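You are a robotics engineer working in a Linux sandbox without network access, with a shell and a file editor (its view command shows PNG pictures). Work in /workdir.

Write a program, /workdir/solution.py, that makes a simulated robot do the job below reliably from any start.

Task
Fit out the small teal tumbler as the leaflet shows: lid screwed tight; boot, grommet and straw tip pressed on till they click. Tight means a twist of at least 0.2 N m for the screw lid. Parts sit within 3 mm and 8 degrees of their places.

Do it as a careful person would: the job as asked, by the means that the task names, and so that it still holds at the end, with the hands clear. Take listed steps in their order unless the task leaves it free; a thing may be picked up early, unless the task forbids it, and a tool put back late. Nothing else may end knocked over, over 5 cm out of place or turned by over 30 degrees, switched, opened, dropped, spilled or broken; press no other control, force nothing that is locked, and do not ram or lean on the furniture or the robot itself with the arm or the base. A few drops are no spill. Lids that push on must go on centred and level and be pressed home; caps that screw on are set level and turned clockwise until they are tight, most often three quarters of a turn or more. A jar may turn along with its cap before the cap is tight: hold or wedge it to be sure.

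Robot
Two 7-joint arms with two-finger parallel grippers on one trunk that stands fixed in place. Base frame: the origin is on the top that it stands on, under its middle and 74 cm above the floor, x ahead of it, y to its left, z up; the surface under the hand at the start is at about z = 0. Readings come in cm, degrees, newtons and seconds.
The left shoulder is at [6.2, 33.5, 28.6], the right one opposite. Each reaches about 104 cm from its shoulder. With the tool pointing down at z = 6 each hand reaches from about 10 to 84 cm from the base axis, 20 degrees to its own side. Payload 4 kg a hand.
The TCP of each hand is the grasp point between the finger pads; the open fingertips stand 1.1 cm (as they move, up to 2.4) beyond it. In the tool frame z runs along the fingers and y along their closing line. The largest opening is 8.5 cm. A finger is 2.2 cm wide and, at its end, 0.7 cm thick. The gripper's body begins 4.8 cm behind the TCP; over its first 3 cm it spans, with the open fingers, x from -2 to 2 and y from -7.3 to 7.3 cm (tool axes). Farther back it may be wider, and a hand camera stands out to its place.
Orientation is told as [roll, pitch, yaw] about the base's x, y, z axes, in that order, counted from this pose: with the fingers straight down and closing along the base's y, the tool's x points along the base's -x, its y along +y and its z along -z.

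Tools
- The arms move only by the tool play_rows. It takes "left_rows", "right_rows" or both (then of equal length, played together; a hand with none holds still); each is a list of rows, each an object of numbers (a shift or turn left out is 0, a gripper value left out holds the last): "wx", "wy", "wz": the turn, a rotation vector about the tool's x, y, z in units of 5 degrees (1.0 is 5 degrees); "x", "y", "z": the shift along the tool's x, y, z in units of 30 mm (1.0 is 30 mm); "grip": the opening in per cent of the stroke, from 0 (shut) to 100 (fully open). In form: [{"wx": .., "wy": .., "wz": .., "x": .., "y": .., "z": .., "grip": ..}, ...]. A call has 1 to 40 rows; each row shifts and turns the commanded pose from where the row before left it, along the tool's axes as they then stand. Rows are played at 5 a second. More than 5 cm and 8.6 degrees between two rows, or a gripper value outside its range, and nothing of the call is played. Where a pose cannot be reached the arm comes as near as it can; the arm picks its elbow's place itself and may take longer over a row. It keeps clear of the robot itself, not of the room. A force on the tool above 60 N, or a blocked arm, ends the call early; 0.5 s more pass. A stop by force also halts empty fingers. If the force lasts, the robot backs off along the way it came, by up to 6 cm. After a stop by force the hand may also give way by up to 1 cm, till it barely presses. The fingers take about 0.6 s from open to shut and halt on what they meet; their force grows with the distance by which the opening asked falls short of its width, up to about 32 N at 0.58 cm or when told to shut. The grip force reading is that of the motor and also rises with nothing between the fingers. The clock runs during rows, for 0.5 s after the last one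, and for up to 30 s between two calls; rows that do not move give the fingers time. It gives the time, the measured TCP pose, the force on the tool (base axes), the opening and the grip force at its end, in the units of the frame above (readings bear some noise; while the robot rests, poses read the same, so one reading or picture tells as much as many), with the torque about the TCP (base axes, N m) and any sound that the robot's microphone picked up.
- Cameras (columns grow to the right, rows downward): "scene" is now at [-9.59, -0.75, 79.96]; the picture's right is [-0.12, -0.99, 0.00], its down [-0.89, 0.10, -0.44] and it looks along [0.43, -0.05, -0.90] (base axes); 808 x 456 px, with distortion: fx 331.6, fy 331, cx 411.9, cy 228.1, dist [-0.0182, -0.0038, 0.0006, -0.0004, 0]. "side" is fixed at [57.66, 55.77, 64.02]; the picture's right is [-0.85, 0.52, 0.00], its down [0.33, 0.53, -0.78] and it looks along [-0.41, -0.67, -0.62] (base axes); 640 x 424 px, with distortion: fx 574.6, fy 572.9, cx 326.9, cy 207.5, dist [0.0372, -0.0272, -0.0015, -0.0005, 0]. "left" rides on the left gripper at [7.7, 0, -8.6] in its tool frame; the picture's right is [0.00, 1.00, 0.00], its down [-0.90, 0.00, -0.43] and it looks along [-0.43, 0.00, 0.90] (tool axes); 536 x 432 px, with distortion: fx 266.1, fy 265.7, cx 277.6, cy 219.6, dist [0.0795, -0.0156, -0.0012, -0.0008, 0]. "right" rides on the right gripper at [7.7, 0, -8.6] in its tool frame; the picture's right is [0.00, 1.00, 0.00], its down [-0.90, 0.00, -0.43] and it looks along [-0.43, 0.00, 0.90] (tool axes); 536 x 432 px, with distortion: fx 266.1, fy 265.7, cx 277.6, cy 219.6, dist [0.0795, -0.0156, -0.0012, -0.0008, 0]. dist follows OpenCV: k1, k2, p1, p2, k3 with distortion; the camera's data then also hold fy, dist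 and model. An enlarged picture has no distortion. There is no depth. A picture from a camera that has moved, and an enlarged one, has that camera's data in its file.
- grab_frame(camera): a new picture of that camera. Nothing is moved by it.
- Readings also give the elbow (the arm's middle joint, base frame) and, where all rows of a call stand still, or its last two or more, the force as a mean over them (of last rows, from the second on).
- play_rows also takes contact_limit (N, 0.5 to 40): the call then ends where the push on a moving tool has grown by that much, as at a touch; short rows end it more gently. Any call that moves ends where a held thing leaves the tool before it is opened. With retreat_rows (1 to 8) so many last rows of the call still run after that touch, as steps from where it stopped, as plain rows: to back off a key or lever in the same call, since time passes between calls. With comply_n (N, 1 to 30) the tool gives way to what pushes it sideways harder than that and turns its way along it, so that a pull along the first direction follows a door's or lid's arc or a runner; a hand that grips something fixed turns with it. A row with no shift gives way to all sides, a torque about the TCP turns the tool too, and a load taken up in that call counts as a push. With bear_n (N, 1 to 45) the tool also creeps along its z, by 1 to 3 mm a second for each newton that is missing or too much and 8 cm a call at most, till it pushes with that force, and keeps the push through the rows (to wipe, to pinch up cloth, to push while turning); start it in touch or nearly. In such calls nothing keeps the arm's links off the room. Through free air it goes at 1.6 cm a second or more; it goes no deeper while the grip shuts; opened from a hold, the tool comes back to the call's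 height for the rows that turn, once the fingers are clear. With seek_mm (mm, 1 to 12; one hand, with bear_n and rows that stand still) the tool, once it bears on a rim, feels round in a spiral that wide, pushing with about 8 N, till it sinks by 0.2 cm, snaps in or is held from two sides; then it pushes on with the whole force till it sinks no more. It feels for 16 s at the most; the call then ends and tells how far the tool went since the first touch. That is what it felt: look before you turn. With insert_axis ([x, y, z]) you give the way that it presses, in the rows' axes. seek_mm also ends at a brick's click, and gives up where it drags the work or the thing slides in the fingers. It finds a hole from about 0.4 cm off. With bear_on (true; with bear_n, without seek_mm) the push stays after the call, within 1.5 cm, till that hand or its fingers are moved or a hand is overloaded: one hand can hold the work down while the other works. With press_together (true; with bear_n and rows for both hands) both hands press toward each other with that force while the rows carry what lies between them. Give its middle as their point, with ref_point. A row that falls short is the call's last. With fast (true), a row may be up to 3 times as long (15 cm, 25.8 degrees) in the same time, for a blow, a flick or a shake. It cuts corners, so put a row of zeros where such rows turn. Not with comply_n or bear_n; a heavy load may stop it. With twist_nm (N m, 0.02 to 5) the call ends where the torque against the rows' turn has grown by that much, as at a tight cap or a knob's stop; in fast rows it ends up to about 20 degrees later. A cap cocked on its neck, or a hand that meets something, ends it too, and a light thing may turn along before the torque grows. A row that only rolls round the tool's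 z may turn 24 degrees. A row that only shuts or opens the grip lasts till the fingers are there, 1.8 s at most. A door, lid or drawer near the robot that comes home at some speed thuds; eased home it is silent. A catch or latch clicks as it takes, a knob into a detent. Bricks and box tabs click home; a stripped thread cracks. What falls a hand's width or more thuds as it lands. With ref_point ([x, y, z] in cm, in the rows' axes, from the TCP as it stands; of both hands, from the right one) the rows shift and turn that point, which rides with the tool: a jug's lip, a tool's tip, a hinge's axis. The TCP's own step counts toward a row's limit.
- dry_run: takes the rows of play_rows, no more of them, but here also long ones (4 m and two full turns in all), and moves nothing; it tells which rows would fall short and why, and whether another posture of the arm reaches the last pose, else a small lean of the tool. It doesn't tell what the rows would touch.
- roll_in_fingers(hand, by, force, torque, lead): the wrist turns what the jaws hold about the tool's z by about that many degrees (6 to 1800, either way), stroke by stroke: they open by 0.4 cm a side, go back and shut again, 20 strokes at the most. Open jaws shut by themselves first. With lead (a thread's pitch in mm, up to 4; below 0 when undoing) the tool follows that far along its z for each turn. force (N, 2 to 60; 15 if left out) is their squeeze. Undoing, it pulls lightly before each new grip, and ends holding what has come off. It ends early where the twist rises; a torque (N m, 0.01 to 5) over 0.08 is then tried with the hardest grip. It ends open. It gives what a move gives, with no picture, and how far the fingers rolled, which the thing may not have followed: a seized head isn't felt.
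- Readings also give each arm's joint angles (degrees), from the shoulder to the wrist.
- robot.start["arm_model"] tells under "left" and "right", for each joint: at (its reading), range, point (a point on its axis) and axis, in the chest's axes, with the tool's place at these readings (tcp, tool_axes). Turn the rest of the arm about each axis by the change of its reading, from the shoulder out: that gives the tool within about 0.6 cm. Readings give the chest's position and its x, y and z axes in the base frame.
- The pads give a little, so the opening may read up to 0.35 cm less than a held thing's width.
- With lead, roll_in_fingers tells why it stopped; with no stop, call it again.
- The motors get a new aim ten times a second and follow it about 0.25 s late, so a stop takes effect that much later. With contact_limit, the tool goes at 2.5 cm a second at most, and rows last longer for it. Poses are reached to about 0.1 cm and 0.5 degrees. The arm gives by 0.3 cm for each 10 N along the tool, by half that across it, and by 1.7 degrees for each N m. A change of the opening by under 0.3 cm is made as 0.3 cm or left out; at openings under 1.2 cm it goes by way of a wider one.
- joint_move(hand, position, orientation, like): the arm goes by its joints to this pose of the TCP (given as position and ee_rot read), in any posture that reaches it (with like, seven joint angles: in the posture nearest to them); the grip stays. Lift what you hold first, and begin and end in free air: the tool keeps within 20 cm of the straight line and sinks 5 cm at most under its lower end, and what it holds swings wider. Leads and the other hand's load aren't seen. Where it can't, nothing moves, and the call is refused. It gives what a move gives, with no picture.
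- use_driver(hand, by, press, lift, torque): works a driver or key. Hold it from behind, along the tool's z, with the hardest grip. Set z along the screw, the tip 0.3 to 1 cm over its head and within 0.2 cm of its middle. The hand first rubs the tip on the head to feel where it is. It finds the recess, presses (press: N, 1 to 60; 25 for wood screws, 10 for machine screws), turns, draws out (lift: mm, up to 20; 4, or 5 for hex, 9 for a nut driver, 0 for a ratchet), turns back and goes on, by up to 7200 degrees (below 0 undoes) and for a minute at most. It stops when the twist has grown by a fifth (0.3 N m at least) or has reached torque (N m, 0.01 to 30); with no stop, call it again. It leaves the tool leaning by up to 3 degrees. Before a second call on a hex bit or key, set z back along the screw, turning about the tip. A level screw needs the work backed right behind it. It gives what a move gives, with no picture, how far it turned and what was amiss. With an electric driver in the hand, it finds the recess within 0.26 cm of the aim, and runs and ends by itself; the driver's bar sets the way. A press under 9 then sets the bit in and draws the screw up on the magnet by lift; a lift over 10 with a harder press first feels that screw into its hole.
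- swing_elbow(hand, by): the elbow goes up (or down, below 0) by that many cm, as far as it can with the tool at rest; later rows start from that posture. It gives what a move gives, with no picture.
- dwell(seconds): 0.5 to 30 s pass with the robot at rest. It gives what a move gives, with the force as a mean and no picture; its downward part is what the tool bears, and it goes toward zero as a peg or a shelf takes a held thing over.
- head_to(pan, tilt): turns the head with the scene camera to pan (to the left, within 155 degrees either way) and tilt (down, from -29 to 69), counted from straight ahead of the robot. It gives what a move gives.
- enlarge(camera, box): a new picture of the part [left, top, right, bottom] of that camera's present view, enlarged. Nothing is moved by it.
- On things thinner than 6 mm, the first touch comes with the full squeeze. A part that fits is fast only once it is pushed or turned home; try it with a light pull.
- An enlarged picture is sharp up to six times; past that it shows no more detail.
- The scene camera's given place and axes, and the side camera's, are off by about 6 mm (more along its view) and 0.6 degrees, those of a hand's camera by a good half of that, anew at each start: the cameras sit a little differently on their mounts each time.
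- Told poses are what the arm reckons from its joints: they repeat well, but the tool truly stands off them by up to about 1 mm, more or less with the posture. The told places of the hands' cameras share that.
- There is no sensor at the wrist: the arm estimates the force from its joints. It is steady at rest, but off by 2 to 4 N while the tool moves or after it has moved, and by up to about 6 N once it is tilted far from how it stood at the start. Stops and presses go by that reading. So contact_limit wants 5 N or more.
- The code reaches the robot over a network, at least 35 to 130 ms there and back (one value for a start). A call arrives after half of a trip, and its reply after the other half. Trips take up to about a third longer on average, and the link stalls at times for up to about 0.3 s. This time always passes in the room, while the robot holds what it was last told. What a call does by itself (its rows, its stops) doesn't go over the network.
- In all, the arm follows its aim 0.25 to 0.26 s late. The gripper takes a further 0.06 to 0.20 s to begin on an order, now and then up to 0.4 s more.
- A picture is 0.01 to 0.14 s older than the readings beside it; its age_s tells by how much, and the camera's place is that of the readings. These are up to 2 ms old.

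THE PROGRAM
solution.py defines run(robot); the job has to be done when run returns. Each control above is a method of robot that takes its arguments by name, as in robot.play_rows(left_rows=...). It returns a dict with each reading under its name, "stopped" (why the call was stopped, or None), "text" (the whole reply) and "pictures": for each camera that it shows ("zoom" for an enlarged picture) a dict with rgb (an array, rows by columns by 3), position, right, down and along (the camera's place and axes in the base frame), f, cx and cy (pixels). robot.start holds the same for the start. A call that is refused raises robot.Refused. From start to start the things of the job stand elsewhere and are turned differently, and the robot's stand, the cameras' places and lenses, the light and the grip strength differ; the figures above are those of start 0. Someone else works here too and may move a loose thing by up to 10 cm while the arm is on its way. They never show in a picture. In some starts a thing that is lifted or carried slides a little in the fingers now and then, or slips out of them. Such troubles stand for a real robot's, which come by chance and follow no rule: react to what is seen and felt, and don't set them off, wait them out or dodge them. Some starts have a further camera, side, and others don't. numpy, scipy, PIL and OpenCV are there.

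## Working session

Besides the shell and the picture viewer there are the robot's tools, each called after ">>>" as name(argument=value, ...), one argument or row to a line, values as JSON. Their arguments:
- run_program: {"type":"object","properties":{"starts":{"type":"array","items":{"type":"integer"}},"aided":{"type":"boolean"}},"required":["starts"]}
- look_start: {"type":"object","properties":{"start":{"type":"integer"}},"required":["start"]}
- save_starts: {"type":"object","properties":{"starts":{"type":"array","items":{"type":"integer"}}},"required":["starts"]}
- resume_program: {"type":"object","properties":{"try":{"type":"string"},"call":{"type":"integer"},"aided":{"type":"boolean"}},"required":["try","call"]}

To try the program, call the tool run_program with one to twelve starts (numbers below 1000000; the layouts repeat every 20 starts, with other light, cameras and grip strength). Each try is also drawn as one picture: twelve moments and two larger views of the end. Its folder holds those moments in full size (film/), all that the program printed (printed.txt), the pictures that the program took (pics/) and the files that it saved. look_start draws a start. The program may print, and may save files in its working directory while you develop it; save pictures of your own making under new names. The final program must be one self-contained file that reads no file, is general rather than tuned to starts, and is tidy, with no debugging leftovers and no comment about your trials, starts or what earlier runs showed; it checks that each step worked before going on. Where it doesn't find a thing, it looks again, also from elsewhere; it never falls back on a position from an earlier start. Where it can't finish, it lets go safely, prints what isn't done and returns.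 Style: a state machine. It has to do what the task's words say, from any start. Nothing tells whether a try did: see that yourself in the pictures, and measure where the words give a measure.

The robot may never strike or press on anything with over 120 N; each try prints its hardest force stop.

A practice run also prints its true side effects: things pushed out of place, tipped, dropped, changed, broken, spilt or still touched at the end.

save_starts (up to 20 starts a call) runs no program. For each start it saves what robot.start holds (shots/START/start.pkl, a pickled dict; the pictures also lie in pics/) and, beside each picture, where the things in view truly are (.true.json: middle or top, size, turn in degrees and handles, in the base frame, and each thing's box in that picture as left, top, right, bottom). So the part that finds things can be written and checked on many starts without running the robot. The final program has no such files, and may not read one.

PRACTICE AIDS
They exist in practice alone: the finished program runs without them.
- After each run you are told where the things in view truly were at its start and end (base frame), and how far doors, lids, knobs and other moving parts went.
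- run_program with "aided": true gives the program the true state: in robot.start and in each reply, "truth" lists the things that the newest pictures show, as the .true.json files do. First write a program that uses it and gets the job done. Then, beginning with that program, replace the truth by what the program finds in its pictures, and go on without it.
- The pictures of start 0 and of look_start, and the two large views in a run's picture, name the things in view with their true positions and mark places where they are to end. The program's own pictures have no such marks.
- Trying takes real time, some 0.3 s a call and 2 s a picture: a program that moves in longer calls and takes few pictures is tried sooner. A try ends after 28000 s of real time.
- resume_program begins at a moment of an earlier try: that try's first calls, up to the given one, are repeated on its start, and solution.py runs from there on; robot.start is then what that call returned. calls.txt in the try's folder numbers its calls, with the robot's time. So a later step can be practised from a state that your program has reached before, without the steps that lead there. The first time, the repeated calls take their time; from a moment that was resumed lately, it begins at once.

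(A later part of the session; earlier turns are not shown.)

>>> run_program(
  starts=[500,501,502,503,504,505,506,507,508,509,510,511],
)

```text
start 500: the program ran to its end; ended at 905 s after 516 calls; force stops 0; side effects: none; picture: runs/049_start500/film.png
truly, at the start (base frame, cm): silicone boot middle [21.5, -1.5, 1.3], turned -82.0 degrees; ring handle middle [23.3, 15.6, 5.9], turned -69.0 degrees; seal ring middle [20.2, 25.0, 2.9], turned -69.0 degrees; drinking straw middle [32.9, -24.4, 9.1], turned -108.0 degrees; daisy topper middle [23.8, -16.8, 3.2], turned -108.0 degrees; small teal tumbler middle [35.5, 17.6, 4.6], turned -57.0 degrees; screw lid middle [32.1, -15.8, 2.8], turned -73.0 degrees; straw grommet middle [25.5, -11.6, 2.0], turned -108.0 degrees; straw tip middle [22.1, -22.1, 3.9], turned -108.0 degrees; tumbler leaflet middle [54.3, -0.3, 13.3], turned -91.0 degrees; cup parts board middle [27.6, 21.1, 4.6], turned -69.0 degrees; mica tub middle [61.5, -62.0, 3.5], turned -74.0 degrees; lid parts board middle [29.5, -18.6, 1.7], turned -108.0 degrees
truly, at the end (base frame, cm): silicone boot middle [22.0, -1.5, 1.3], turned -131.0 degrees; ring handle middle [20.6, -1.7, 8.4], turned -170.0 degrees; seal ring middle [22.0, -1.5, 12.9], turned -102.0 degrees; drinking straw middle [22.0, -1.4, 10.1], turned -74.0 degrees; daisy topper middle [22.0, -1.5, 15.3], turned -109.0 degrees; small teal tumbler middle [22.0, -1.5, 6.8], turned 138.0 degrees; screw lid middle [22.0, -1.5, 12.8], turned 163.0 degrees; straw grommet middle [22.0, -1.5, 14.0], turned -123.0 degrees; straw tip middle [22.0, -1.4, 19.3], turned -151.0 degrees
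tumbler: the right arm was stopped: stopped (right hand): the held thing left the tool; the commanded pose is now the measured one
straw: the right arm was stopped: stopped (right hand): the held thing left the tool; the commanded pose is now the measured one
The tumbler is fitted out.

start 501: the program ran to its end; ended at 655 s after 404 calls; force stops 0; side effects: none; picture: runs/049_start501/film.png
truly, at the start (base frame, cm): silicone boot middle [25.3, 5.5, 1.3], turned -111.0 degrees; ring handle middle [24.3, 23.9, 5.9], turned -94.0 degrees; seal ring middle [25.5, 33.8, 2.9], turned -94.0 degrees; drinking straw middle [29.7, -18.2, 9.1], turned -106.0 degrees; daisy topper middle [20.4, -10.9, 3.2], turned -106.0 degrees; small teal tumbler middle [38.4, 32.6, 4.6], turned -98.0 degrees; screw lid middle [28.3, -9.7, 2.8], turned -141.0 degrees; straw grommet middle [21.9, -5.6, 2.0], turned -106.0 degrees; straw tip middle [18.9, -16.2, 3.9], turned -106.0 degrees; cup parts board middle [30.5, 27.1, 4.6], turned -94.0 degrees; tumbler leaflet middle [54.2, 3.2, 13.3], turned -92.0 degrees; lid parts board middle [26.2, -12.5, 1.7], turned -106.0 degrees; mica tub middle [61.5, -57.0, 3.5], turned -74.0 degrees
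truly, at the end (base frame, cm): silicone boot middle [25.5, 5.8, 1.3], turned -158.0 degrees; ring handle middle [24.1, 5.5, 8.4], turned -167.0 degrees; seal ring middle [25.5, 5.8, 12.9], turned 161.0 degrees; drinking straw middle [25.6, 5.8, 10.1], turned -45.0 degrees; daisy topper middle [25.5, 5.8, 15.3], turned -106.0 degrees; small teal tumbler middle [25.5, 5.8, 6.8], turned 13.0 degrees; screw lid middle [25.5, 5.8, 12.8], turned 66.0 degrees; straw grommet middle [25.5, 5.8, 14.0], turned -136.0 degrees; straw tip middle [25.5, 5.8, 19.3], turned -154.0 degrees
The tumbler is fitted out.

start 502: the program ran to its end; ended at 771 s after 466 calls; force stops 0; side effects: none; picture: runs/049_start502/film.png
truly, at the start (base frame, cm): silicone boot middle [27.3, -13.4, 1.3], turned -86.0 degrees; ring handle middle [26.4, 9.2, 5.9], turned -98.0 degrees; seal ring middle [28.3, 19.0, 2.9], turned -98.0 degrees; drinking straw middle [39.5, -34.4, 9.1], turned -87.0 degrees; daisy topper middle [28.3, -30.6, 3.2], turned -87.0 degrees; small teal tumbler middle [40.0, 1.9, 4.6], turned -100.0 degrees; screw lid middle [36.7, -21.4, 2.8], turned -123.0 degrees; straw grommet middle [27.9, -25.1, 2.0], turned -87.0 degrees; straw tip middle [28.6, -36.1, 3.9], turned -87.0 degrees; tumbler leaflet middle [59.0, -11.0, 13.3], turned -90.0 degrees; cup parts board middle [32.9, 12.0, 4.6], turned -98.0 degrees; lid parts board middle [34.2, -30.2, 1.7], turned -87.0 degrees
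truly, at the end (base frame, cm): silicone boot middle [27.8, -14.2, 1.3], turned -135.0 degrees; ring handle middle [26.4, -14.5, 8.4], turned -169.0 degrees; seal ring middle [27.8, -14.2, 12.9], turned -161.0 degrees; drinking straw middle [27.7, -14.2, 10.1], turned -12.0 degrees; daisy topper middle [27.8, -14.2, 15.3], turned -107.0 degrees; small teal tumbler middle [27.8, -14.2, 6.8], turned -82.0 degrees; screw lid middle [27.8, -14.2, 12.8], turned 138.0 degrees; straw grommet middle [27.8, -14.2, 14.0], turned -70.0 degrees; straw tip middle [27.8, -14.2, 19.3], turned -26.0 degrees
lid: it has moved
The tumbler is fitted out.

start 503: the program ran to its end; ended at 772 s after 453 calls; force stops 0; side effects: none; picture: runs/049_start503/film.png
truly, at the start (base frame, cm): silicone boot middle [18.8, -4.2, 1.3], turned -89.0 degrees; ring handle middle [20.4, 12.2, 5.9], turned -86.0 degrees; seal ring middle [20.2, 22.1, 2.9], turned -86.0 degrees; drinking straw middle [28.6, -28.1, 9.1], turned -106.0 degrees; daisy topper middle [19.2, -20.8, 3.2], turned -106.0 degrees; small teal tumbler middle [35.3, 10.7, 4.6], turned -6.0 degrees; screw lid middle [36.0, -15.6, 2.2], turned -9.0 degrees; straw grommet middle [20.7, -15.5, 2.0], turned -106.0 degrees; straw tip middle [17.7, -26.1, 3.9], turned -106.0 degrees; tumbler leaflet middle [51.0, -2.0, 13.3], turned -92.0 degrees; cup parts board middle [26.1, 16.3, 4.6], turned -86.0 degrees; mica tub middle [56.5, -67.0, 3.5], turned -74.0 degrees; lid parts board middle [25.0, -22.5, 1.7], turned -106.0 degrees
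truly, at the end (base frame, cm): silicone boot middle [18.6, -5.1, 1.3], turned -135.0 degrees; ring handle middle [17.2, -5.4, 8.4], turned -167.0 degrees; seal ring middle [18.7, -5.1, 12.9], turned -77.0 degrees; drinking straw middle [18.6, -5.0, 10.1], turned -120.0 degrees; daisy topper middle [18.6, -5.1, 15.3], turned -106.0 degrees; small teal tumbler middle [18.6, -5.1, 6.8], turned 13.0 degrees; screw lid middle [18.6, -5.1, 12.8], turned -158.0 degrees; straw grommet middle [18.6, -5.1, 14.0], turned -91.0 degrees; straw tip middle [18.6, -5.0, 19.3], turned -151.0 degrees
tumbler: it lies elsewhere
The tumbler is fitted out.

start 504: the program ran to its end; ended at 785 s after 461 calls; force stops 0; side effects: none; picture: runs/049_start504/film.png
truly, at the start (base frame, cm): silicone boot middle [24.0, -10.7, 1.3], turned -70.0 degrees; ring handle middle [23.5, 5.2, 5.9], turned -87.0 degrees; seal ring middle [23.5, 15.1, 2.9], turned -87.0 degrees; drinking straw middle [34.9, -33.9, 9.1], turned -85.0 degrees; daisy topper middle [23.6, -30.3, 3.2], turned -85.0 degrees; small teal tumbler middle [32.6, 11.7, 4.6], turned -78.0 degrees; screw lid middle [31.8, -19.8, 2.4], turned 68.0 degrees; straw grommet middle [25.7, -19.9, 0.8], turned -159.0 degrees; straw tip middle [24.0, -35.8, 3.9], turned -85.0 degrees; tumbler leaflet middle [53.2, -10.2, 13.3], turned -91.0 degrees; cup parts board middle [29.3, 9.1, 4.6], turned -87.0 degrees; mica tub middle [61.5, -72.0, 3.5], turned -75.0 degrees; lid parts board middle [29.5, -29.8, 1.7], turned -85.0 degrees
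truly, at the end (base frame, cm): silicone boot middle [30.3, -6.4, 1.3], turned -166.0 degrees; ring handle middle [28.8, -6.7, 8.4], turned -168.0 degrees; seal ring middle [30.3, -6.4, 12.9], turned -149.0 degrees; drinking straw middle [30.3, -6.4, 10.1], turned -51.0 degrees; daisy topper middle [30.4, -6.4, 15.3], turned -109.0 degrees; small teal tumbler middle [30.3, -6.4, 6.8], turned -136.0 degrees; screw lid middle [30.3, -6.4, 12.8], turned -99.0 degrees; straw grommet middle [30.3, -6.4, 14.0], turned -154.0 degrees; straw tip middle [30.3, -6.4, 19.3], turned -120.0 degrees
The tumbler is fitted out.

start 505: the program ran to its end; ended at 764 s after 443 calls; force stops 0; side effects: none; picture: runs/049_start505/film.png
truly, at the start (base frame, cm): silicone boot middle [23.6, -3.1, 1.3], turned -78.0 degrees; ring handle middle [22.9, 13.4, 5.9], turned -89.0 degrees; seal ring middle [23.1, 23.3, 2.9], turned -89.0 degrees; drinking straw middle [32.5, -26.0, 9.1], turned -98.0 degrees; daisy topper middle [22.2, -20.0, 3.2], turned -98.0 degrees; small teal tumbler middle [32.0, 22.1, 4.6], turned -40.0 degrees; screw lid middle [34.2, -13.4, 2.8], turned 58.0 degrees; straw grommet middle [23.0, -14.5, 2.0], turned -98.0 degrees; straw tip middle [21.4, -25.4, 3.9], turned -98.0 degrees; tumbler leaflet middle [53.7, -3.3, 13.3], turned -85.0 degrees; cup parts board middle [28.8, 17.2, 4.6], turned -89.0 degrees; lid parts board middle [28.2, -20.8, 1.7], turned -98.0 degrees; mica tub middle [61.5, -62.0, 3.5], turned -74.0 degrees
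truly, at the end (base frame, cm): silicone boot middle [24.0, -3.5, 1.3], turned -120.0 degrees; ring handle middle [22.7, -4.3, 8.4], turned -150.0 degrees; seal ring middle [24.0, -3.5, 12.9], turned -86.0 degrees; drinking straw middle [23.9, -3.4, 10.1], turned -84.0 degrees; daisy topper middle [23.9, -3.5, 15.3], turned -88.0 degrees; small teal tumbler middle [24.0, -3.5, 6.8], turned -173.0 degrees; screw lid middle [24.0, -3.5, 12.8], turned -25.0 degrees; straw grommet middle [24.0, -3.5, 14.0], turned -92.0 degrees; straw tip middle [23.9, -3.5, 19.3], turned 128.0 degrees
tip: the tumbler is not where it was
The tumbler is fitted out.

start 506: the program ran to its end; ended at 723 s after 437 calls; force stops 0; side effects: none; picture: runs/049_start506/film.png
truly, at the start (base frame, cm): silicone boot middle [21.7, -7.6, 1.3], turned -69.0 degrees; ring handle middle [23.1, 10.5, 5.9], turned -80.0 degrees; seal ring middle [21.8, 20.4, 2.9], turned -80.0 degrees; drinking straw middle [33.7, -30.0, 9.1], turned -89.0 degrees; daisy topper middle [22.6, -25.8, 3.2], turned -89.0 degrees; small teal tumbler middle [33.4, 12.0, 4.6], turned 23.0 degrees; screw lid middle [30.1, -22.4, 2.8], turned -62.0 degrees; straw grommet middle [22.5, -20.3, 2.0], turned -89.0 degrees; straw tip middle [22.7, -31.3, 3.9], turned -89.0 degrees; tumbler leaflet middle [52.8, -10.6, 13.3], turned -90.0 degrees; lid parts board middle [28.6, -25.6, 1.7], turned -89.0 degrees; mica tub middle [61.5, -67.0, 3.5], turned -74.0 degrees; cup parts board middle [28.4, 15.2, 4.6], turned -80.0 degrees
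truly, at the end (base frame, cm): silicone boot middle [22.1, -8.1, 1.3], turned -112.0 degrees; ring handle middle [20.8, -9.0, 8.4], turned -149.0 degrees; seal ring middle [22.0, -8.2, 12.9], turned -45.0 degrees; drinking straw middle [22.1, -8.0, 10.1], turned -69.0 degrees; daisy topper middle [22.1, -8.2, 15.3], turned -89.0 degrees; small teal tumbler middle [22.1, -8.1, 6.8], turned -178.0 degrees; screw lid middle [22.1, -8.1, 12.8], turned 165.0 degrees; straw grommet middle [22.1, -8.1, 14.0], turned -90.0 degrees; straw tip middle [22.1, -8.2, 19.3], turned -119.0 degrees
The tumbler is fitted out.

start 507: the program ran to its end; ended at 737 s after 438 calls; force stops 0; side effects: none; picture: runs/049_start507/film.png
truly, at the start (base frame, cm): silicone boot middle [21.5, -4.1, 1.3], turned -84.0 degrees; ring handle middle [23.2, 8.9, 5.9], turned -87.0 degrees; seal ring middle [23.2, 18.9, 2.9], turned -87.0 degrees; drinking straw middle [34.7, -29.7, 9.1], turned -88.0 degrees; daisy topper middle [23.5, -25.7, 3.2], turned -88.0 degrees; small teal tumbler middle [32.5, 17.9, 4.6], turned -16.0 degrees; screw lid middle [31.5, -20.5, 2.8], turned 105.0 degrees; straw grommet middle [23.3, -20.2, 2.0], turned -88.0 degrees; straw tip middle [23.7, -31.2, 3.9], turned -88.0 degrees; cup parts board middle [29.0, 12.9, 4.6], turned -87.0 degrees; tumbler leaflet middle [54.4, -15.0, 13.3], turned -96.0 degrees; lid parts board middle [29.5, -25.4, 1.7], turned -88.0 degrees
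truly, at the end (base frame, cm): silicone boot middle [21.5, -4.5, 1.3], turned -129.0 degrees; ring handle middle [20.0, -4.9, 8.4], turned -165.0 degrees; seal ring middle [21.4, -4.6, 12.9], turned -165.0 degrees; drinking straw middle [21.5, -4.4, 10.1], turned -85.0 degrees; daisy topper middle [21.5, -4.6, 15.3], turned -105.0 degrees; small teal tumbler middle [21.5, -4.5, 6.8], turned 16.0 degrees; screw lid middle [21.5, -4.5, 12.8], turned 30.0 degrees; straw grommet middle [21.5, -4.5, 14.0], turned -91.0 degrees; straw tip middle [21.5, -4.6, 19.4], turned -135.0 degrees
The tumbler is fitted out.

start 508: the program ran to its end; ended at 761 s after 469 calls; force stops 0; side effects: none; picture: runs/049_start508/film.png
truly, at the start (base frame, cm): silicone boot middle [22.8, 0.7, 1.3], turned -91.0 degrees; ring handle middle [22.0, 18.0, 5.9], turned -97.0 degrees; seal ring middle [23.7, 27.8, 2.9], turned -97.0 degrees; drinking straw middle [31.3, -25.0, 9.1], turned -95.0 degrees; daisy topper middle [20.7, -19.6, 3.2], turned -95.0 degrees; small teal tumbler middle [37.3, 25.8, 4.6], turned -107.0 degrees; screw lid middle [33.7, -20.4, 2.8], turned 173.0 degrees; straw grommet middle [22.6, -9.8, 1.0], turned -62.0 degrees; straw tip middle [20.2, -25.1, 3.9], turned -95.0 degrees; tumbler leaflet middle [53.1, -4.5, 13.3], turned -88.0 degrees; cup parts board middle [28.4, 20.9, 4.6], turned -97.0 degrees; mica tub middle [61.5, -62.0, 3.5], turned -74.0 degrees; lid parts board middle [26.7, -20.1, 1.7], turned -95.0 degrees
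truly, at the end (base frame, cm): silicone boot middle [23.4, 1.1, 1.3], turned -140.0 degrees; ring handle middle [22.1, 0.7, 8.4], turned -167.0 degrees; seal ring middle [23.4, 1.0, 12.9], turned 158.0 degrees; drinking straw middle [23.4, 1.1, 10.1], turned -109.0 degrees; daisy topper middle [23.4, 1.1, 15.3], turned -107.0 degrees; small teal tumbler middle [23.4, 1.1, 6.8], turned -32.0 degrees; screw lid middle [23.4, 1.1, 12.8], turned 52.0 degrees; straw grommet middle [23.4, 1.1, 14.0], turned 104.0 degrees; straw tip middle [23.4, 1.1, 19.4], turned -83.0 degrees
grommet: the fingers missed the grommet
The tumbler is fitted out.

start 509: the program ran to its end; ended at 730 s after 432 calls; force stops 0; side effects: none; picture: runs/049_start509/film.png
truly, at the start (base frame, cm): silicone boot middle [26.7, -0.7, 1.3], turned -74.0 degrees; ring handle middle [26.1, 17.6, 5.9], turned -97.0 degrees; seal ring middle [27.8, 27.4, 2.9], turned -97.0 degrees; drinking straw middle [35.9, -26.9, 9.1], turned -101.0 degrees; daisy topper middle [25.9, -20.5, 3.2], turned -101.0 degrees; small teal tumbler middle [37.3, 16.2, 4.6], turned -46.0 degrees; screw lid middle [40.2, -20.8, 2.8], turned 122.0 degrees; straw grommet middle [26.9, -15.1, 2.0], turned -101.0 degrees; straw tip middle [24.9, -25.9, 3.9], turned -101.0 degrees; tumbler leaflet middle [61.5, 12.9, 13.3], turned -92.0 degrees; cup parts board middle [32.5, 20.5, 4.6], turned -97.0 degrees; lid parts board middle [31.8, -21.6, 1.7], turned -101.0 degrees
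truly, at the end (base frame, cm): silicone boot middle [27.0, -0.9, 1.3], turned -115.0 degrees; ring handle middle [25.7, -1.4, 8.4], turned -160.0 degrees; seal ring middle [27.0, -0.8, 12.9], turned -91.0 degrees; drinking straw middle [27.0, -0.9, 10.1], turned -85.0 degrees; daisy topper middle [27.0, -0.9, 15.3], turned -101.0 degrees; small teal tumbler middle [27.0, -0.9, 6.8], turned -161.0 degrees; screw lid middle [27.0, -0.9, 12.8], turned 66.0 degrees; straw grommet middle [27.0, -0.9, 14.0], turned -70.0 degrees; straw tip middle [27.0, -0.9, 19.4], turned -122.0 degrees
The tumbler is fitted out.

start 510: the program ran to its end; ended at 702 s after 426 calls; force stops 0; side effects: none; picture: runs/049_start510/film.png
truly, at the start (base frame, cm): silicone boot middle [26.8, -1.9, 1.3], turned -110.0 degrees; ring handle middle [27.4, 15.8, 5.9], turned -73.0 degrees; seal ring middle [25.0, 25.5, 2.9], turned -73.0 degrees; drinking straw middle [34.9, -27.5, 9.1], turned -104.0 degrees; daisy topper middle [25.3, -20.5, 3.2], turned -104.0 degrees; small teal tumbler middle [34.7, 22.2, 4.6], turned -177.0 degrees; screw lid middle [35.1, -17.4, 2.8], turned 74.0 degrees; straw grommet middle [26.6, -15.1, 2.0], turned -104.0 degrees; straw tip middle [24.0, -25.8, 3.9], turned -104.0 degrees; tumbler leaflet middle [59.3, -9.8, 13.3], turned -83.0 degrees; lid parts board middle [31.1, -21.9, 1.7], turned -104.0 degrees; cup parts board middle [32.0, 21.1, 4.6], turned -73.0 degrees; mica tub middle [66.5, -62.0, 3.5], turned -74.0 degrees
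truly, at the end (base frame, cm): silicone boot middle [26.8, -2.2, 1.3], turned -153.0 degrees; ring handle middle [25.4, -2.7, 8.4], turned -164.0 degrees; seal ring middle [26.8, -2.3, 12.9], turned -75.0 degrees; drinking straw middle [26.8, -2.2, 10.1], turned -44.0 degrees; daisy topper middle [26.9, -2.2, 15.3], turned -104.0 degrees; small teal tumbler middle [26.8, -2.2, 6.8], turned -165.0 degrees; screw lid middle [26.8, -2.2, 12.8], turned 1.0 degrees; straw grommet middle [26.8, -2.2, 14.0], turned -57.0 degrees; straw tip middle [26.9, -2.3, 19.3], turned -145.0 degrees
The tumbler is fitted out.

start 511: the program ran to its end; ended at 801 s after 486 calls; force stops 0; side effects: none; picture: runs/049_start511/film.png
truly, at the start (base frame, cm): silicone boot middle [23.2, -6.4, 1.3], turned -63.0 degrees; ring handle middle [24.9, 8.0, 5.9], turned -79.0 degrees; seal ring middle [23.6, 17.8, 2.9], turned -79.0 degrees; drinking straw middle [30.2, -31.5, 9.1], turned -100.0 degrees; daisy topper middle [20.1, -25.3, 3.2], turned -100.0 degrees; small teal tumbler middle [36.8, 21.1, 4.6], turned -108.0 degrees; screw lid middle [33.9, -19.6, 2.8], turned -175.0 degrees; straw grommet middle [24.1, -15.6, 0.9], turned -32.0 degrees; straw tip middle [19.2, -30.7, 3.9], turned -100.0 degrees; tumbler leaflet middle [56.6, -5.5, 13.3], turned -91.0 degrees; cup parts board middle [30.2, 12.7, 4.6], turned -79.0 degrees; mica tub middle [61.5, -67.0, 3.5], turned -74.0 degrees; lid parts board middle [26.1, -26.3, 1.7], turned -100.0 degrees
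truly, at the end (base frame, cm): silicone boot middle [30.1, -4.3, 1.3], turned -133.0 degrees; ring handle middle [28.7, -4.6, 8.4], turned -167.0 degrees; seal ring middle [30.1, -4.3, 12.9], turned -95.0 degrees; drinking straw middle [30.1, -4.2, 10.1], turned -56.0 degrees; daisy topper middle [30.1, -4.3, 15.3], turned -106.0 degrees; small teal tumbler middle [30.1, -4.3, 6.8], turned -95.0 degrees; screw lid middle [30.1, -4.3, 12.8], turned 50.0 degrees; straw grommet middle [30.1, -4.3, 14.0], turned 121.0 degrees; straw tip middle [30.1, -4.2, 19.3], turned -105.0 degrees
The tumbler is fitted out.
```

View /workdir/runs/049_start500/film.png

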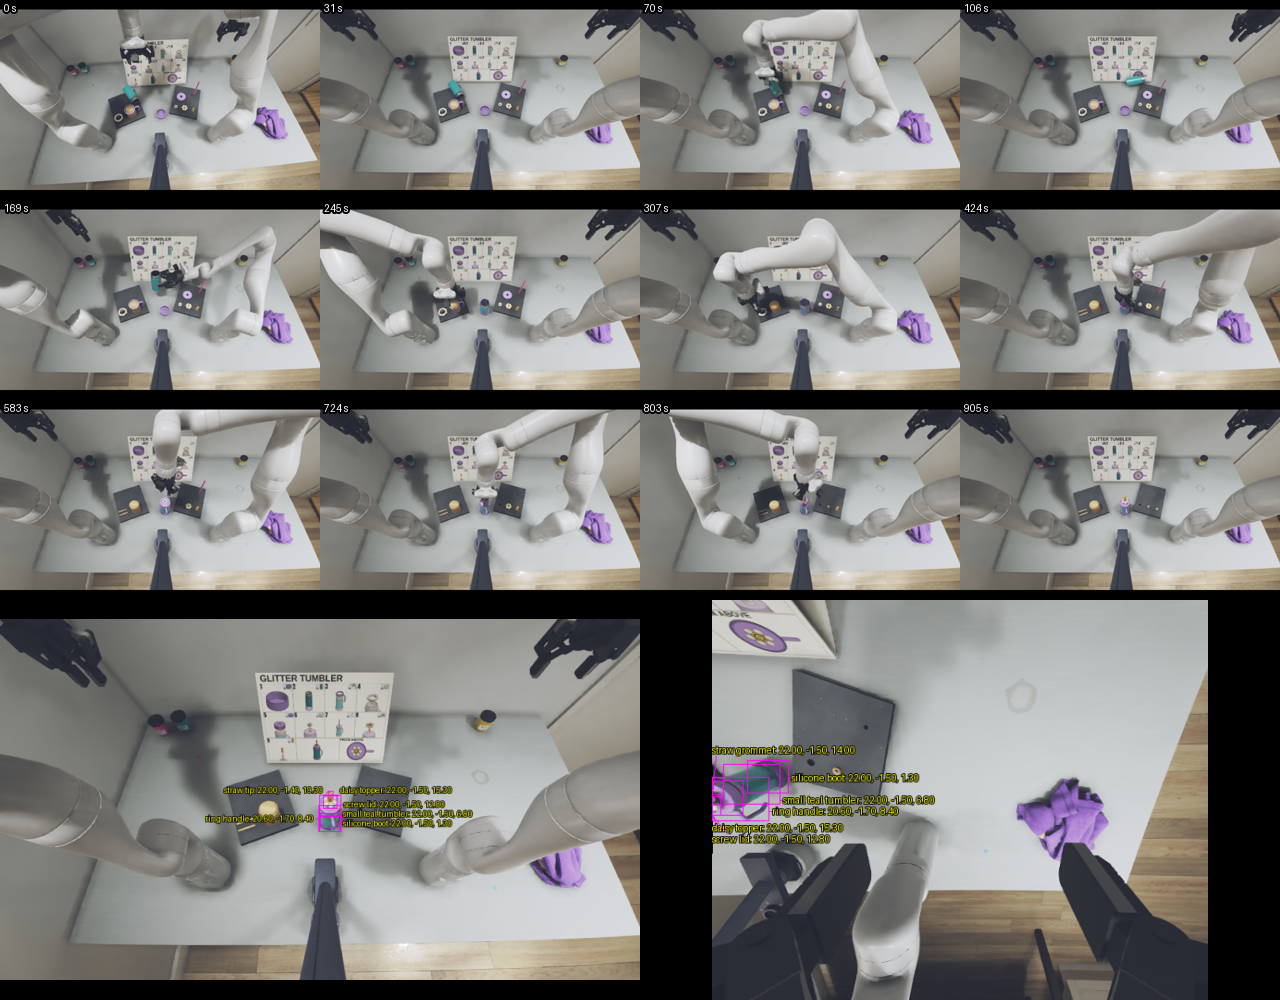

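>>> run_program(
  starts=[512,513,514,515,516,517,518,519,523,528,531,535],
)

```text
start 512: the program ran to its end; ended at 775 s after 458 calls; force stops 0; side effects: none; picture: runs/050_start512/film.png
truly, at the start (base frame, cm): silicone boot middle [24.6, -0.7, 1.3], turned -91.0 degrees; ring handle middle [27.2, 12.4, 5.9], turned -65.0 degrees; seal ring middle [23.4, 21.6, 2.9], turned -65.0 degrees; drinking straw middle [29.2, -25.1, 9.1], turned -116.0 degrees; daisy topper middle [21.3, -16.2, 3.2], turned -116.0 degrees; small teal tumbler middle [35.5, 13.7, 4.6], turned -55.0 degrees; screw lid middle [35.2, -19.8, 2.8], turned -122.0 degrees; straw grommet middle [31.1, -9.8, 0.9], turned 31.0 degrees; straw tip middle [18.8, -21.1, 3.9], turned -116.0 degrees; tumbler leaflet middle [56.8, -0.9, 13.3], turned -91.0 degrees; cup parts board middle [31.1, 18.3, 4.6], turned -65.0 degrees; mica tub middle [61.5, -62.0, 3.5], turned -74.0 degrees; lid parts board middle [26.7, -18.8, 1.7], turned -116.0 degrees
truly, at the end (base frame, cm): silicone boot middle [24.7, -0.3, 1.3], turned -137.0 degrees; ring handle middle [23.4, -0.9, 8.4], turned -150.0 degrees; seal ring middle [24.7, -0.2, 12.9], turned -94.0 degrees; drinking straw middle [24.6, -0.3, 10.1], turned -87.0 degrees; daisy topper middle [24.6, -0.3, 15.3], turned -146.0 degrees; small teal tumbler middle [24.7, -0.3, 6.8], turned 58.0 degrees; screw lid middle [24.7, -0.3, 12.8], turned -164.0 degrees; straw grommet middle [24.7, -0.3, 14.0], turned -12.0 degrees; straw tip middle [24.6, -0.3, 19.4], turned -72.0 degrees
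lid: it catches on the way in
The tumbler is fitted out.

start 513: the program ran to its end; ended at 828 s after 523 calls; force stops 0; side effects: none; picture: runs/050_start513/film.png
truly, at the start (base frame, cm): silicone boot middle [23.0, -0.5, 1.3], turned -86.0 degrees; ring handle middle [25.4, 15.1, 5.9], turned -98.0 degrees; seal ring middle [27.3, 24.8, 2.9], turned -98.0 degrees; drinking straw middle [29.9, -26.0, 9.1], turned -106.0 degrees; daisy topper middle [20.6, -18.6, 3.2], turned -106.0 degrees; small teal tumbler middle [34.5, 16.4, 4.6], turned 143.0 degrees; screw lid middle [35.3, -20.6, 2.8], turned 114.0 degrees; straw grommet middle [22.1, -13.4, 2.0], turned -106.0 degrees; straw tip middle [19.1, -23.9, 3.9], turned -106.0 degrees; tumbler leaflet middle [55.6, 1.3, 13.3], turned -89.0 degrees; lid parts board middle [26.4, -20.3, 1.7], turned -106.0 degrees; cup parts board middle [31.9, 17.9, 4.6], turned -98.0 degrees
truly, at the end (base frame, cm): silicone boot middle [23.5, -0.3, 1.3], turned -133.0 degrees; ring handle middle [22.1, -0.6, 8.4], turned -167.0 degrees; seal ring middle [23.5, -0.3, 12.9], turned -97.0 degrees; drinking straw middle [23.5, -0.3, 10.1], turned -107.0 degrees; daisy topper middle [23.5, -0.4, 15.3], turned -107.0 degrees; small teal tumbler middle [23.5, -0.3, 6.8], turned 8.0 degrees; screw lid middle [23.5, -0.3, 12.8], turned -3.0 degrees; straw grommet middle [23.5, -0.3, 14.0], turned -151.0 degrees; straw tip middle [23.5, -0.3, 19.4], turned -154.0 degrees
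tumbler: it catches on the way in
tumbler: it catches on the way in
tumbler: it catches on the way in
tumbler: it catches on the way in
tumbler: it catches on the way in
The tumbler is fitted out.

start 514: the program ran to its end; ended at 818 s after 476 calls; force stops 0; side effects: none; picture: runs/050_start514/film.png
truly, at the start (base frame, cm): silicone boot middle [17.1, 11.8, 1.3], turned -70.0 degrees; ring handle middle [18.1, 27.8, 5.9], turned -90.0 degrees; seal ring middle [18.6, 37.7, 2.9], turned -90.0 degrees; drinking straw middle [26.0, -14.2, 9.1], turned -106.0 degrees; daisy topper middle [16.7, -6.8, 3.2], turned -106.0 degrees; small teal tumbler middle [31.1, 26.4, 4.6], turned -61.0 degrees; screw lid middle [30.0, -8.8, 2.8], turned -33.0 degrees; straw grommet middle [18.2, -1.5, 2.0], turned -106.0 degrees; straw tip middle [15.1, -12.1, 3.9], turned -106.0 degrees; tumbler leaflet middle [50.3, 10.3, 13.3], turned -88.0 degrees; mica tub middle [57.5, 65.0, 3.5], turned -104.0 degrees; lid parts board middle [22.4, -8.5, 1.7], turned -106.0 degrees; cup parts board middle [24.1, 31.4, 4.6], turned -90.0 degrees; mica tub middle [55.5, 73.0, 3.5], turned -106.0 degrees
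truly, at the end (base frame, cm): silicone boot middle [17.0, 11.8, 1.3], turned -115.0 degrees; ring handle middle [15.8, 11.0, 8.4], turned -150.0 degrees; seal ring middle [17.0, 11.8, 12.9], turned -1.0 degrees; drinking straw middle [17.1, 11.8, 10.1], turned -15.0 degrees; daisy topper middle [17.0, 11.8, 15.3], turned -150.0 degrees; small teal tumbler middle [17.0, 11.8, 6.8], turned -136.0 degrees; screw lid middle [17.0, 11.8, 12.8], turned -180.0 degrees; straw grommet middle [17.0, 11.8, 14.0], turned -48.0 degrees; straw tip middle [16.9, 11.8, 19.4], turned -15.0 degrees
seal: the right arm was stopped: stopped (right hand): the held thing left the tool; the commanded pose is now the measured one
The tumbler is fitted out.

start 515: the program ran to its end; ended at 804 s after 496 calls; force stops 0; side effects: none; picture: runs/050_start515/film.png
truly, at the start (base frame, cm): silicone boot middle [23.5, 1.7, 1.3], turned -112.0 degrees; ring handle middle [26.7, 14.2, 5.9], turned -82.0 degrees; seal ring middle [25.8, 24.1, 2.9], turned -82.0 degrees; drinking straw middle [33.8, -23.5, 9.1], turned -94.0 degrees; daisy topper middle [23.2, -18.2, 3.2], turned -94.0 degrees; small teal tumbler middle [36.2, 19.7, 4.6], turned 91.0 degrees; screw lid middle [36.2, -11.9, 2.8], turned 176.0 degrees; straw grommet middle [22.9, -5.7, 0.8], turned 177.0 degrees; straw tip middle [22.8, -23.7, 3.9], turned -94.0 degrees; tumbler leaflet middle [56.0, -0.6, 13.3], turned -89.0 degrees; cup parts board middle [32.2, 18.7, 4.6], turned -82.0 degrees; lid parts board middle [29.1, -18.7, 1.7], turned -94.0 degrees; mica tub middle [61.5, -62.0, 3.5], turned -75.0 degrees
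truly, at the end (base frame, cm): silicone boot middle [15.3, 6.1, 1.3], turned -158.0 degrees; ring handle middle [13.8, 5.8, 8.4], turned -163.0 degrees; seal ring middle [15.3, 6.2, 12.9], turned -80.0 degrees; drinking straw middle [15.3, 6.2, 10.1], turned -93.0 degrees; daisy topper middle [15.2, 6.1, 15.3], turned -104.0 degrees; small teal tumbler middle [15.3, 6.1, 6.8], turned 0.0 degrees; screw lid middle [15.3, 6.1, 12.8], turned 116.0 degrees; straw grommet middle [15.3, 6.1, 14.0], turned 76.0 degrees; straw tip middle [15.2, 6.1, 19.3], turned -171.0 degrees
boot: it has moved
The tumbler is fitted out.

start 516: the program ran to its end; ended at 718 s after 428 calls; force stops 0; side effects: none; picture: runs/050_start516/film.png
truly, at the start (base frame, cm): silicone boot middle [25.0, -3.6, 1.3], turned -81.0 degrees; ring handle middle [22.5, 20.0, 5.9], turned -117.0 degrees; seal ring middle [27.4, 28.6, 2.9], turned -117.0 degrees; drinking straw middle [33.2, -23.3, 9.1], turned -89.0 degrees; daisy topper middle [22.2, -19.0, 3.2], turned -89.0 degrees; small teal tumbler middle [33.3, 14.3, 4.6], turned -22.0 degrees; screw lid middle [34.2, -11.9, 2.8], turned 17.0 degrees; straw grommet middle [22.1, -13.5, 2.0], turned -89.0 degrees; straw tip middle [22.3, -24.5, 3.9], turned -89.0 degrees; tumbler leaflet middle [56.4, -4.3, 13.3], turned -92.0 degrees; lid parts board middle [28.2, -18.9, 1.7], turned -89.0 degrees; cup parts board middle [29.5, 20.6, 4.6], turned -117.0 degrees
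truly, at the end (base frame, cm): silicone boot middle [25.2, -3.8, 1.3], turned -124.0 degrees; ring handle middle [23.8, -4.3, 8.4], turned -163.0 degrees; seal ring middle [25.2, -3.8, 12.9], turned 154.0 degrees; drinking straw middle [25.2, -3.7, 10.1], turned -92.0 degrees; daisy topper middle [25.2, -3.8, 15.3], turned -102.0 degrees; small teal tumbler middle [25.2, -3.8, 6.8], turned -12.0 degrees; screw lid middle [25.2, -3.8, 12.8], turned -56.0 degrees; straw grommet middle [25.2, -3.8, 14.0], turned -91.0 degrees; straw tip middle [25.3, -3.8, 19.3], turned -120.0 degrees
The tumbler is fitted out.

start 517: the program ran to its end; ended at 744 s after 458 calls; force stops 0; side effects: none; picture: runs/050_start517/film.png
truly, at the start (base frame, cm): silicone boot middle [29.3, -2.1, 1.3], turned -122.0 degrees; ring handle middle [27.8, 13.0, 5.9], turned -82.0 degrees; seal ring middle [26.9, 22.9, 2.9], turned -82.0 degrees; drinking straw middle [40.0, -23.5, 9.1], turned -82.0 degrees; daisy topper middle [28.5, -20.6, 3.2], turned -82.0 degrees; small teal tumbler middle [42.6, 11.1, 4.6], turned 29.0 degrees; screw lid middle [35.3, -24.4, 2.8], turned -87.0 degrees; straw grommet middle [27.7, -15.1, 2.0], turned -82.0 degrees; straw tip middle [29.3, -26.0, 3.9], turned -82.0 degrees; tumbler leaflet middle [61.9, 1.8, 13.3], turned -90.0 degrees; lid parts board middle [34.4, -19.7, 1.7], turned -82.0 degrees; cup parts board middle [33.3, 17.5, 4.6], turned -82.0 degrees
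truly, at the end (base frame, cm): silicone boot middle [29.6, -2.2, 1.3], turned -168.0 degrees; ring handle middle [28.2, -2.6, 8.4], turned -168.0 degrees; seal ring middle [29.6, -2.3, 12.9], turned -112.0 degrees; drinking straw middle [29.6, -2.2, 10.1], turned -38.0 degrees; daisy topper middle [29.7, -2.2, 15.3], turned -48.0 degrees; small teal tumbler middle [29.6, -2.2, 6.8], turned -148.0 degrees; screw lid middle [29.6, -2.2, 12.8], turned 140.0 degrees; straw grommet middle [29.6, -2.2, 14.0], turned -90.0 degrees; straw tip middle [29.6, -2.2, 19.3], turned -56.0 degrees
The tumbler is fitted out.

start 518: the program ran to its end; ended at 697 s after 437 calls; force stops 0; side effects: none; picture: runs/050_start518/film.png
truly, at the start (base frame, cm): silicone boot middle [30.8, -1.5, 1.3], turned -94.0 degrees; ring handle middle [31.5, 11.0, 5.9], turned -86.0 degrees; seal ring middle [31.3, 20.9, 2.9], turned -86.0 degrees; drinking straw middle [35.6, -28.8, 9.1], turned -105.0 degrees; daisy topper middle [26.2, -21.6, 3.2], turned -105.0 degrees; small teal tumbler middle [41.3, 12.0, 4.6], turned -70.0 degrees; screw lid middle [34.7, -17.6, 2.8], turned 107.0 degrees; straw grommet middle [27.7, -16.3, 2.0], turned -105.0 degrees; straw tip middle [24.7, -26.9, 3.9], turned -105.0 degrees; cup parts board middle [37.2, 15.1, 4.6], turned -86.0 degrees; lid parts board middle [32.0, -23.2, 1.7], turned -105.0 degrees; tumbler leaflet middle [60.8, -6.3, 13.3], turned -91.0 degrees
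truly, at the end (base frame, cm): silicone boot middle [31.3, -1.5, 1.3], turned -139.0 degrees; ring handle middle [29.8, -1.8, 8.4], turned -164.0 degrees; seal ring middle [31.2, -1.5, 12.9], turned -158.0 degrees; drinking straw middle [31.3, -1.6, 10.1], turned -120.0 degrees; daisy topper middle [31.3, -1.5, 15.3], turned -104.0 degrees; small teal tumbler middle [31.3, -1.5, 6.8], turned -163.0 degrees; screw lid middle [31.3, -1.5, 12.8], turned -12.0 degrees; straw grommet middle [31.3, -1.5, 14.0], turned -59.0 degrees; straw tip middle [31.3, -1.6, 19.3], turned -145.0 degrees
The tumbler is fitted out.

start 519: the program ran to its end; ended at 760 s after 465 calls; force stops 0; side effects: none; picture: runs/050_start519/film.png
truly, at the start (base frame, cm): silicone boot middle [25.6, -1.2, 1.3], turned -61.0 degrees; ring handle middle [21.0, 18.7, 5.9], turned -102.0 degrees; seal ring middle [23.6, 28.3, 2.9], turned -102.0 degrees; drinking straw middle [34.3, -23.5, 9.1], turned -89.0 degrees; daisy topper middle [23.2, -19.2, 3.2], turned -89.0 degrees; small teal tumbler middle [33.9, 14.5, 4.6], turned -57.0 degrees; screw lid middle [31.6, -12.0, 2.8], turned 166.0 degrees; straw grommet middle [23.1, -13.7, 2.0], turned -89.0 degrees; straw tip middle [23.3, -24.7, 3.9], turned -89.0 degrees; tumbler leaflet middle [54.3, 1.3, 13.3], turned -84.0 degrees; cup parts board middle [27.6, 21.1, 4.6], turned -102.0 degrees; lid parts board middle [29.2, -19.1, 1.7], turned -89.0 degrees; mica tub middle [61.5, -62.0, 3.5], turned -75.0 degrees
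truly, at the end (base frame, cm): silicone boot middle [25.7, -1.1, 1.3], turned -106.0 degrees; ring handle middle [24.2, -1.5, 8.4], turned -164.0 degrees; seal ring middle [25.6, -1.2, 12.9], turned -101.0 degrees; drinking straw middle [25.7, -1.1, 10.1], turned -74.0 degrees; daisy topper middle [25.7, -1.1, 15.3], turned -105.0 degrees; small teal tumbler middle [25.7, -1.1, 6.8], turned -178.0 degrees; screw lid middle [25.7, -1.1, 12.8], turned 38.0 degrees; straw grommet middle [25.7, -1.1, 14.0], turned -87.0 degrees; straw tip middle [25.7, -1.1, 19.4], turned -132.0 degrees
The tumbler is fitted out.

start 523: the program ran to its end; ended at 747 s after 449 calls; force stops 0; side effects: none; picture: runs/050_start523/film.png
truly, at the start (base frame, cm): silicone boot middle [18.8, -4.2, 1.3], turned -89.0 degrees; ring handle middle [20.4, 12.2, 5.9], turned -86.0 degrees; seal ring middle [20.2, 22.1, 2.9], turned -86.0 degrees; drinking straw middle [28.6, -28.1, 9.1], turned -106.0 degrees; daisy topper middle [19.2, -20.9, 3.2], turned -106.0 degrees; small teal tumbler middle [35.3, 10.7, 4.6], turned -6.0 degrees; screw lid middle [36.0, -15.7, 2.2], turned -9.0 degrees; straw grommet middle [20.7, -15.6, 2.0], turned -106.0 degrees; straw tip middle [17.7, -26.2, 3.9], turned -106.0 degrees; tumbler leaflet middle [51.0, -2.1, 13.3], turned -92.0 degrees; mica tub middle [56.5, -67.0, 3.5], turned -75.0 degrees
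truly, at the end (base frame, cm): silicone boot middle [19.1, -4.3, 1.3], turned -133.0 degrees; ring handle middle [17.7, -4.6, 8.4], turned -166.0 degrees; seal ring middle [19.1, -4.3, 12.9], turned -116.0 degrees; drinking straw middle [19.1, -4.3, 10.1], turned -120.0 degrees; daisy topper middle [19.1, -4.3, 15.3], turned -108.0 degrees; small teal tumbler middle [19.1, -4.3, 6.8], turned -174.0 degrees; screw lid middle [19.1, -4.3, 12.8], turned -67.0 degrees; straw grommet middle [19.1, -4.3, 14.0], turned -151.0 degrees; straw tip middle [19.1, -4.3, 19.4], turned -158.0 degrees
The tumbler is fitted out.

start 528: the program ran to its end; ended at 799 s after 466 calls; force stops 0; side effects: none; picture: runs/050_start528/film.png
truly, at the start (base frame, cm): silicone boot middle [22.8, 0.7, 1.3], turned -91.0 degrees; ring handle middle [22.0, 18.0, 5.9], turned -97.0 degrees; seal ring middle [23.7, 27.8, 2.9], turned -97.0 degrees; drinking straw middle [31.3, -25.0, 9.1], turned -95.0 degrees; daisy topper middle [20.7, -19.6, 3.2], turned -95.0 degrees; small teal tumbler middle [37.3, 25.8, 4.6], turned -107.0 degrees; screw lid middle [33.7, -20.4, 2.8], turned 173.0 degrees; straw grommet middle [22.6, -9.8, 1.0], turned -62.0 degrees; straw tip middle [20.2, -25.1, 3.9], turned -95.0 degrees; tumbler leaflet middle [53.1, -4.5, 13.3], turned -88.0 degrees; lid parts board middle [26.7, -20.1, 1.7], turned -95.0 degrees; cup parts board middle [28.4, 20.9, 4.6], turned -97.0 degrees
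truly, at the end (base frame, cm): silicone boot middle [23.3, 1.1, 1.3], turned -138.0 degrees; ring handle middle [21.9, 0.7, 8.4], turned -166.0 degrees; seal ring middle [23.3, 1.1, 12.9], turned 160.0 degrees; drinking straw middle [23.3, 1.1, 10.1], turned -49.0 degrees; daisy topper middle [23.4, 1.0, 15.4], turned -110.0 degrees; small teal tumbler middle [23.3, 1.1, 6.8], turned -31.0 degrees; screw lid middle [23.3, 1.1, 12.8], turned 72.0 degrees; straw grommet middle [23.3, 1.1, 14.1], turned -54.0 degrees; straw tip middle [23.3, 1.1, 19.4], turned -121.0 degrees
The tumbler is fitted out.

start 531: the program ran to its end; ended at 1009 s after 538 calls; force stops 0; side effects: none; picture: runs/050_start531/film.png
truly, at the start (base frame, cm): silicone boot middle [23.2, -6.4, 1.3], turned -63.0 degrees; ring handle middle [24.9, 8.0, 5.9], turned -79.0 degrees; seal ring middle [23.6, 17.8, 2.9], turned -79.0 degrees; drinking straw middle [30.2, -31.5, 9.1], turned -100.0 degrees; daisy topper middle [20.1, -25.3, 3.2], turned -100.0 degrees; small teal tumbler middle [36.8, 21.1, 4.6], turned -108.0 degrees; screw lid middle [33.9, -19.6, 2.8], turned -175.0 degrees; straw grommet middle [24.1, -15.6, 0.9], turned -32.0 degrees; straw tip middle [19.2, -30.7, 3.9], turned -100.0 degrees; tumbler leaflet middle [56.6, -5.5, 13.3], turned -91.0 degrees; cup parts board middle [30.2, 12.7, 4.6], turned -79.0 degrees; mica tub middle [61.5, -67.0, 3.5], turned -75.0 degrees; lid parts board middle [26.0, -26.3, 1.7], turned -100.0 degrees
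truly, at the end (base frame, cm): silicone boot middle [23.5, -6.1, 1.3], turned -113.0 degrees; ring handle middle [22.1, -6.4, 8.4], turned -168.0 degrees; seal ring middle [23.6, -6.1, 12.9], turned -83.0 degrees; drinking straw middle [30.2, -31.5, 9.1], turned -100.0 degrees; daisy topper middle [20.1, -25.3, 3.2], turned -100.0 degrees; small teal tumbler middle [23.5, -6.1, 6.8], turned -93.0 degrees; screw lid middle [23.5, -6.1, 12.8], turned 168.0 degrees; straw grommet middle [6.9, 3.4, 0.8], turned 65.0 degrees; straw tip middle [19.2, -30.7, 3.9], turned -100.0 degrees
lid: it catches on the way in
grommet: it slipped out of the fingers
grommet: it sits askew
grommet: it sits askew
grommet: the fingers missed the grommet
grommet: the fingers missed the grommet
grommet: it has moved
grommet: it slipped out of the fingers
grommet: it is not seen in its place
grommet: it is not seen in its place
grommet: it is not where it was seen
Not done: grommet, straw, daisy, tip

start 535: the program ran to its end; ended at 1793 s after 876 calls; force stops 0; side effects: none; picture: runs/050_start535/film.png
truly, at the start (base frame, cm): silicone boot middle [23.5, 1.7, 1.3], turned -112.0 degrees; ring handle middle [26.7, 14.2, 5.9], turned -82.0 degrees; seal ring middle [25.8, 24.1, 2.9], turned -82.0 degrees; drinking straw middle [33.8, -23.5, 9.1], turned -94.0 degrees; daisy topper middle [23.2, -18.2, 3.2], turned -94.0 degrees; small teal tumbler middle [36.1, 19.7, 4.6], turned 91.0 degrees; screw lid middle [36.2, -11.9, 2.8], turned 176.0 degrees; straw grommet middle [22.9, -5.7, 0.8], turned 177.0 degrees; straw tip middle [22.8, -23.7, 3.9], turned -94.0 degrees; tumbler leaflet middle [56.0, -0.6, 13.3], turned -89.0 degrees; cup parts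 board middle [32.1, 18.7, 4.6], turned -82.0 degrees; lid parts board middle [29.2, -18.6, 1.7], turned -94.0 degrees; mica tub middle [61.5, -62.0, 3.5], turned -74.0 degrees
truly, at the end (base frame, cm): silicone boot middle [33.3, 2.7, 1.3], turned -129.0 degrees; ring handle middle [31.9, 2.4, 8.4], turned -169.0 degrees; seal ring middle [33.3, 2.7, 12.9], turned -128.0 degrees; drinking straw middle [33.8, -23.5, 9.1], turned -94.0 degrees; daisy topper middle [23.2, -18.2, 3.2], turned -94.0 degrees; small teal tumbler middle [33.3, 2.7, 6.8], turned 177.0 degrees; screw lid middle [33.3, 2.7, 12.8], turned 27.0 degrees; straw grommet middle [-2.8, -12.2, 0.9], turned -119.0 degrees; straw tip middle [22.8, -23.7, 3.9], turned -94.0 degrees
grommet: the left arm was stopped: stopped (left hand): the held thing left the tool; the commanded pose is now the measured one
grommet: it is not where it was seen
grommet: it is not where it was seen
grommet: it is not where it was seen
grommet: it is not where it was seen
grommet: it is not where it was seen
grommet: it is not where it was seen
grommet: it is not where it was seen
grommet: it is not where it was seen
grommet: it is not where it was seen
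grommet: it is not where it was seen
grommet: the grommet is nowhere to be seen
grommet: it is not seen in its place
Not done: grommet, straw, daisy, tip
```

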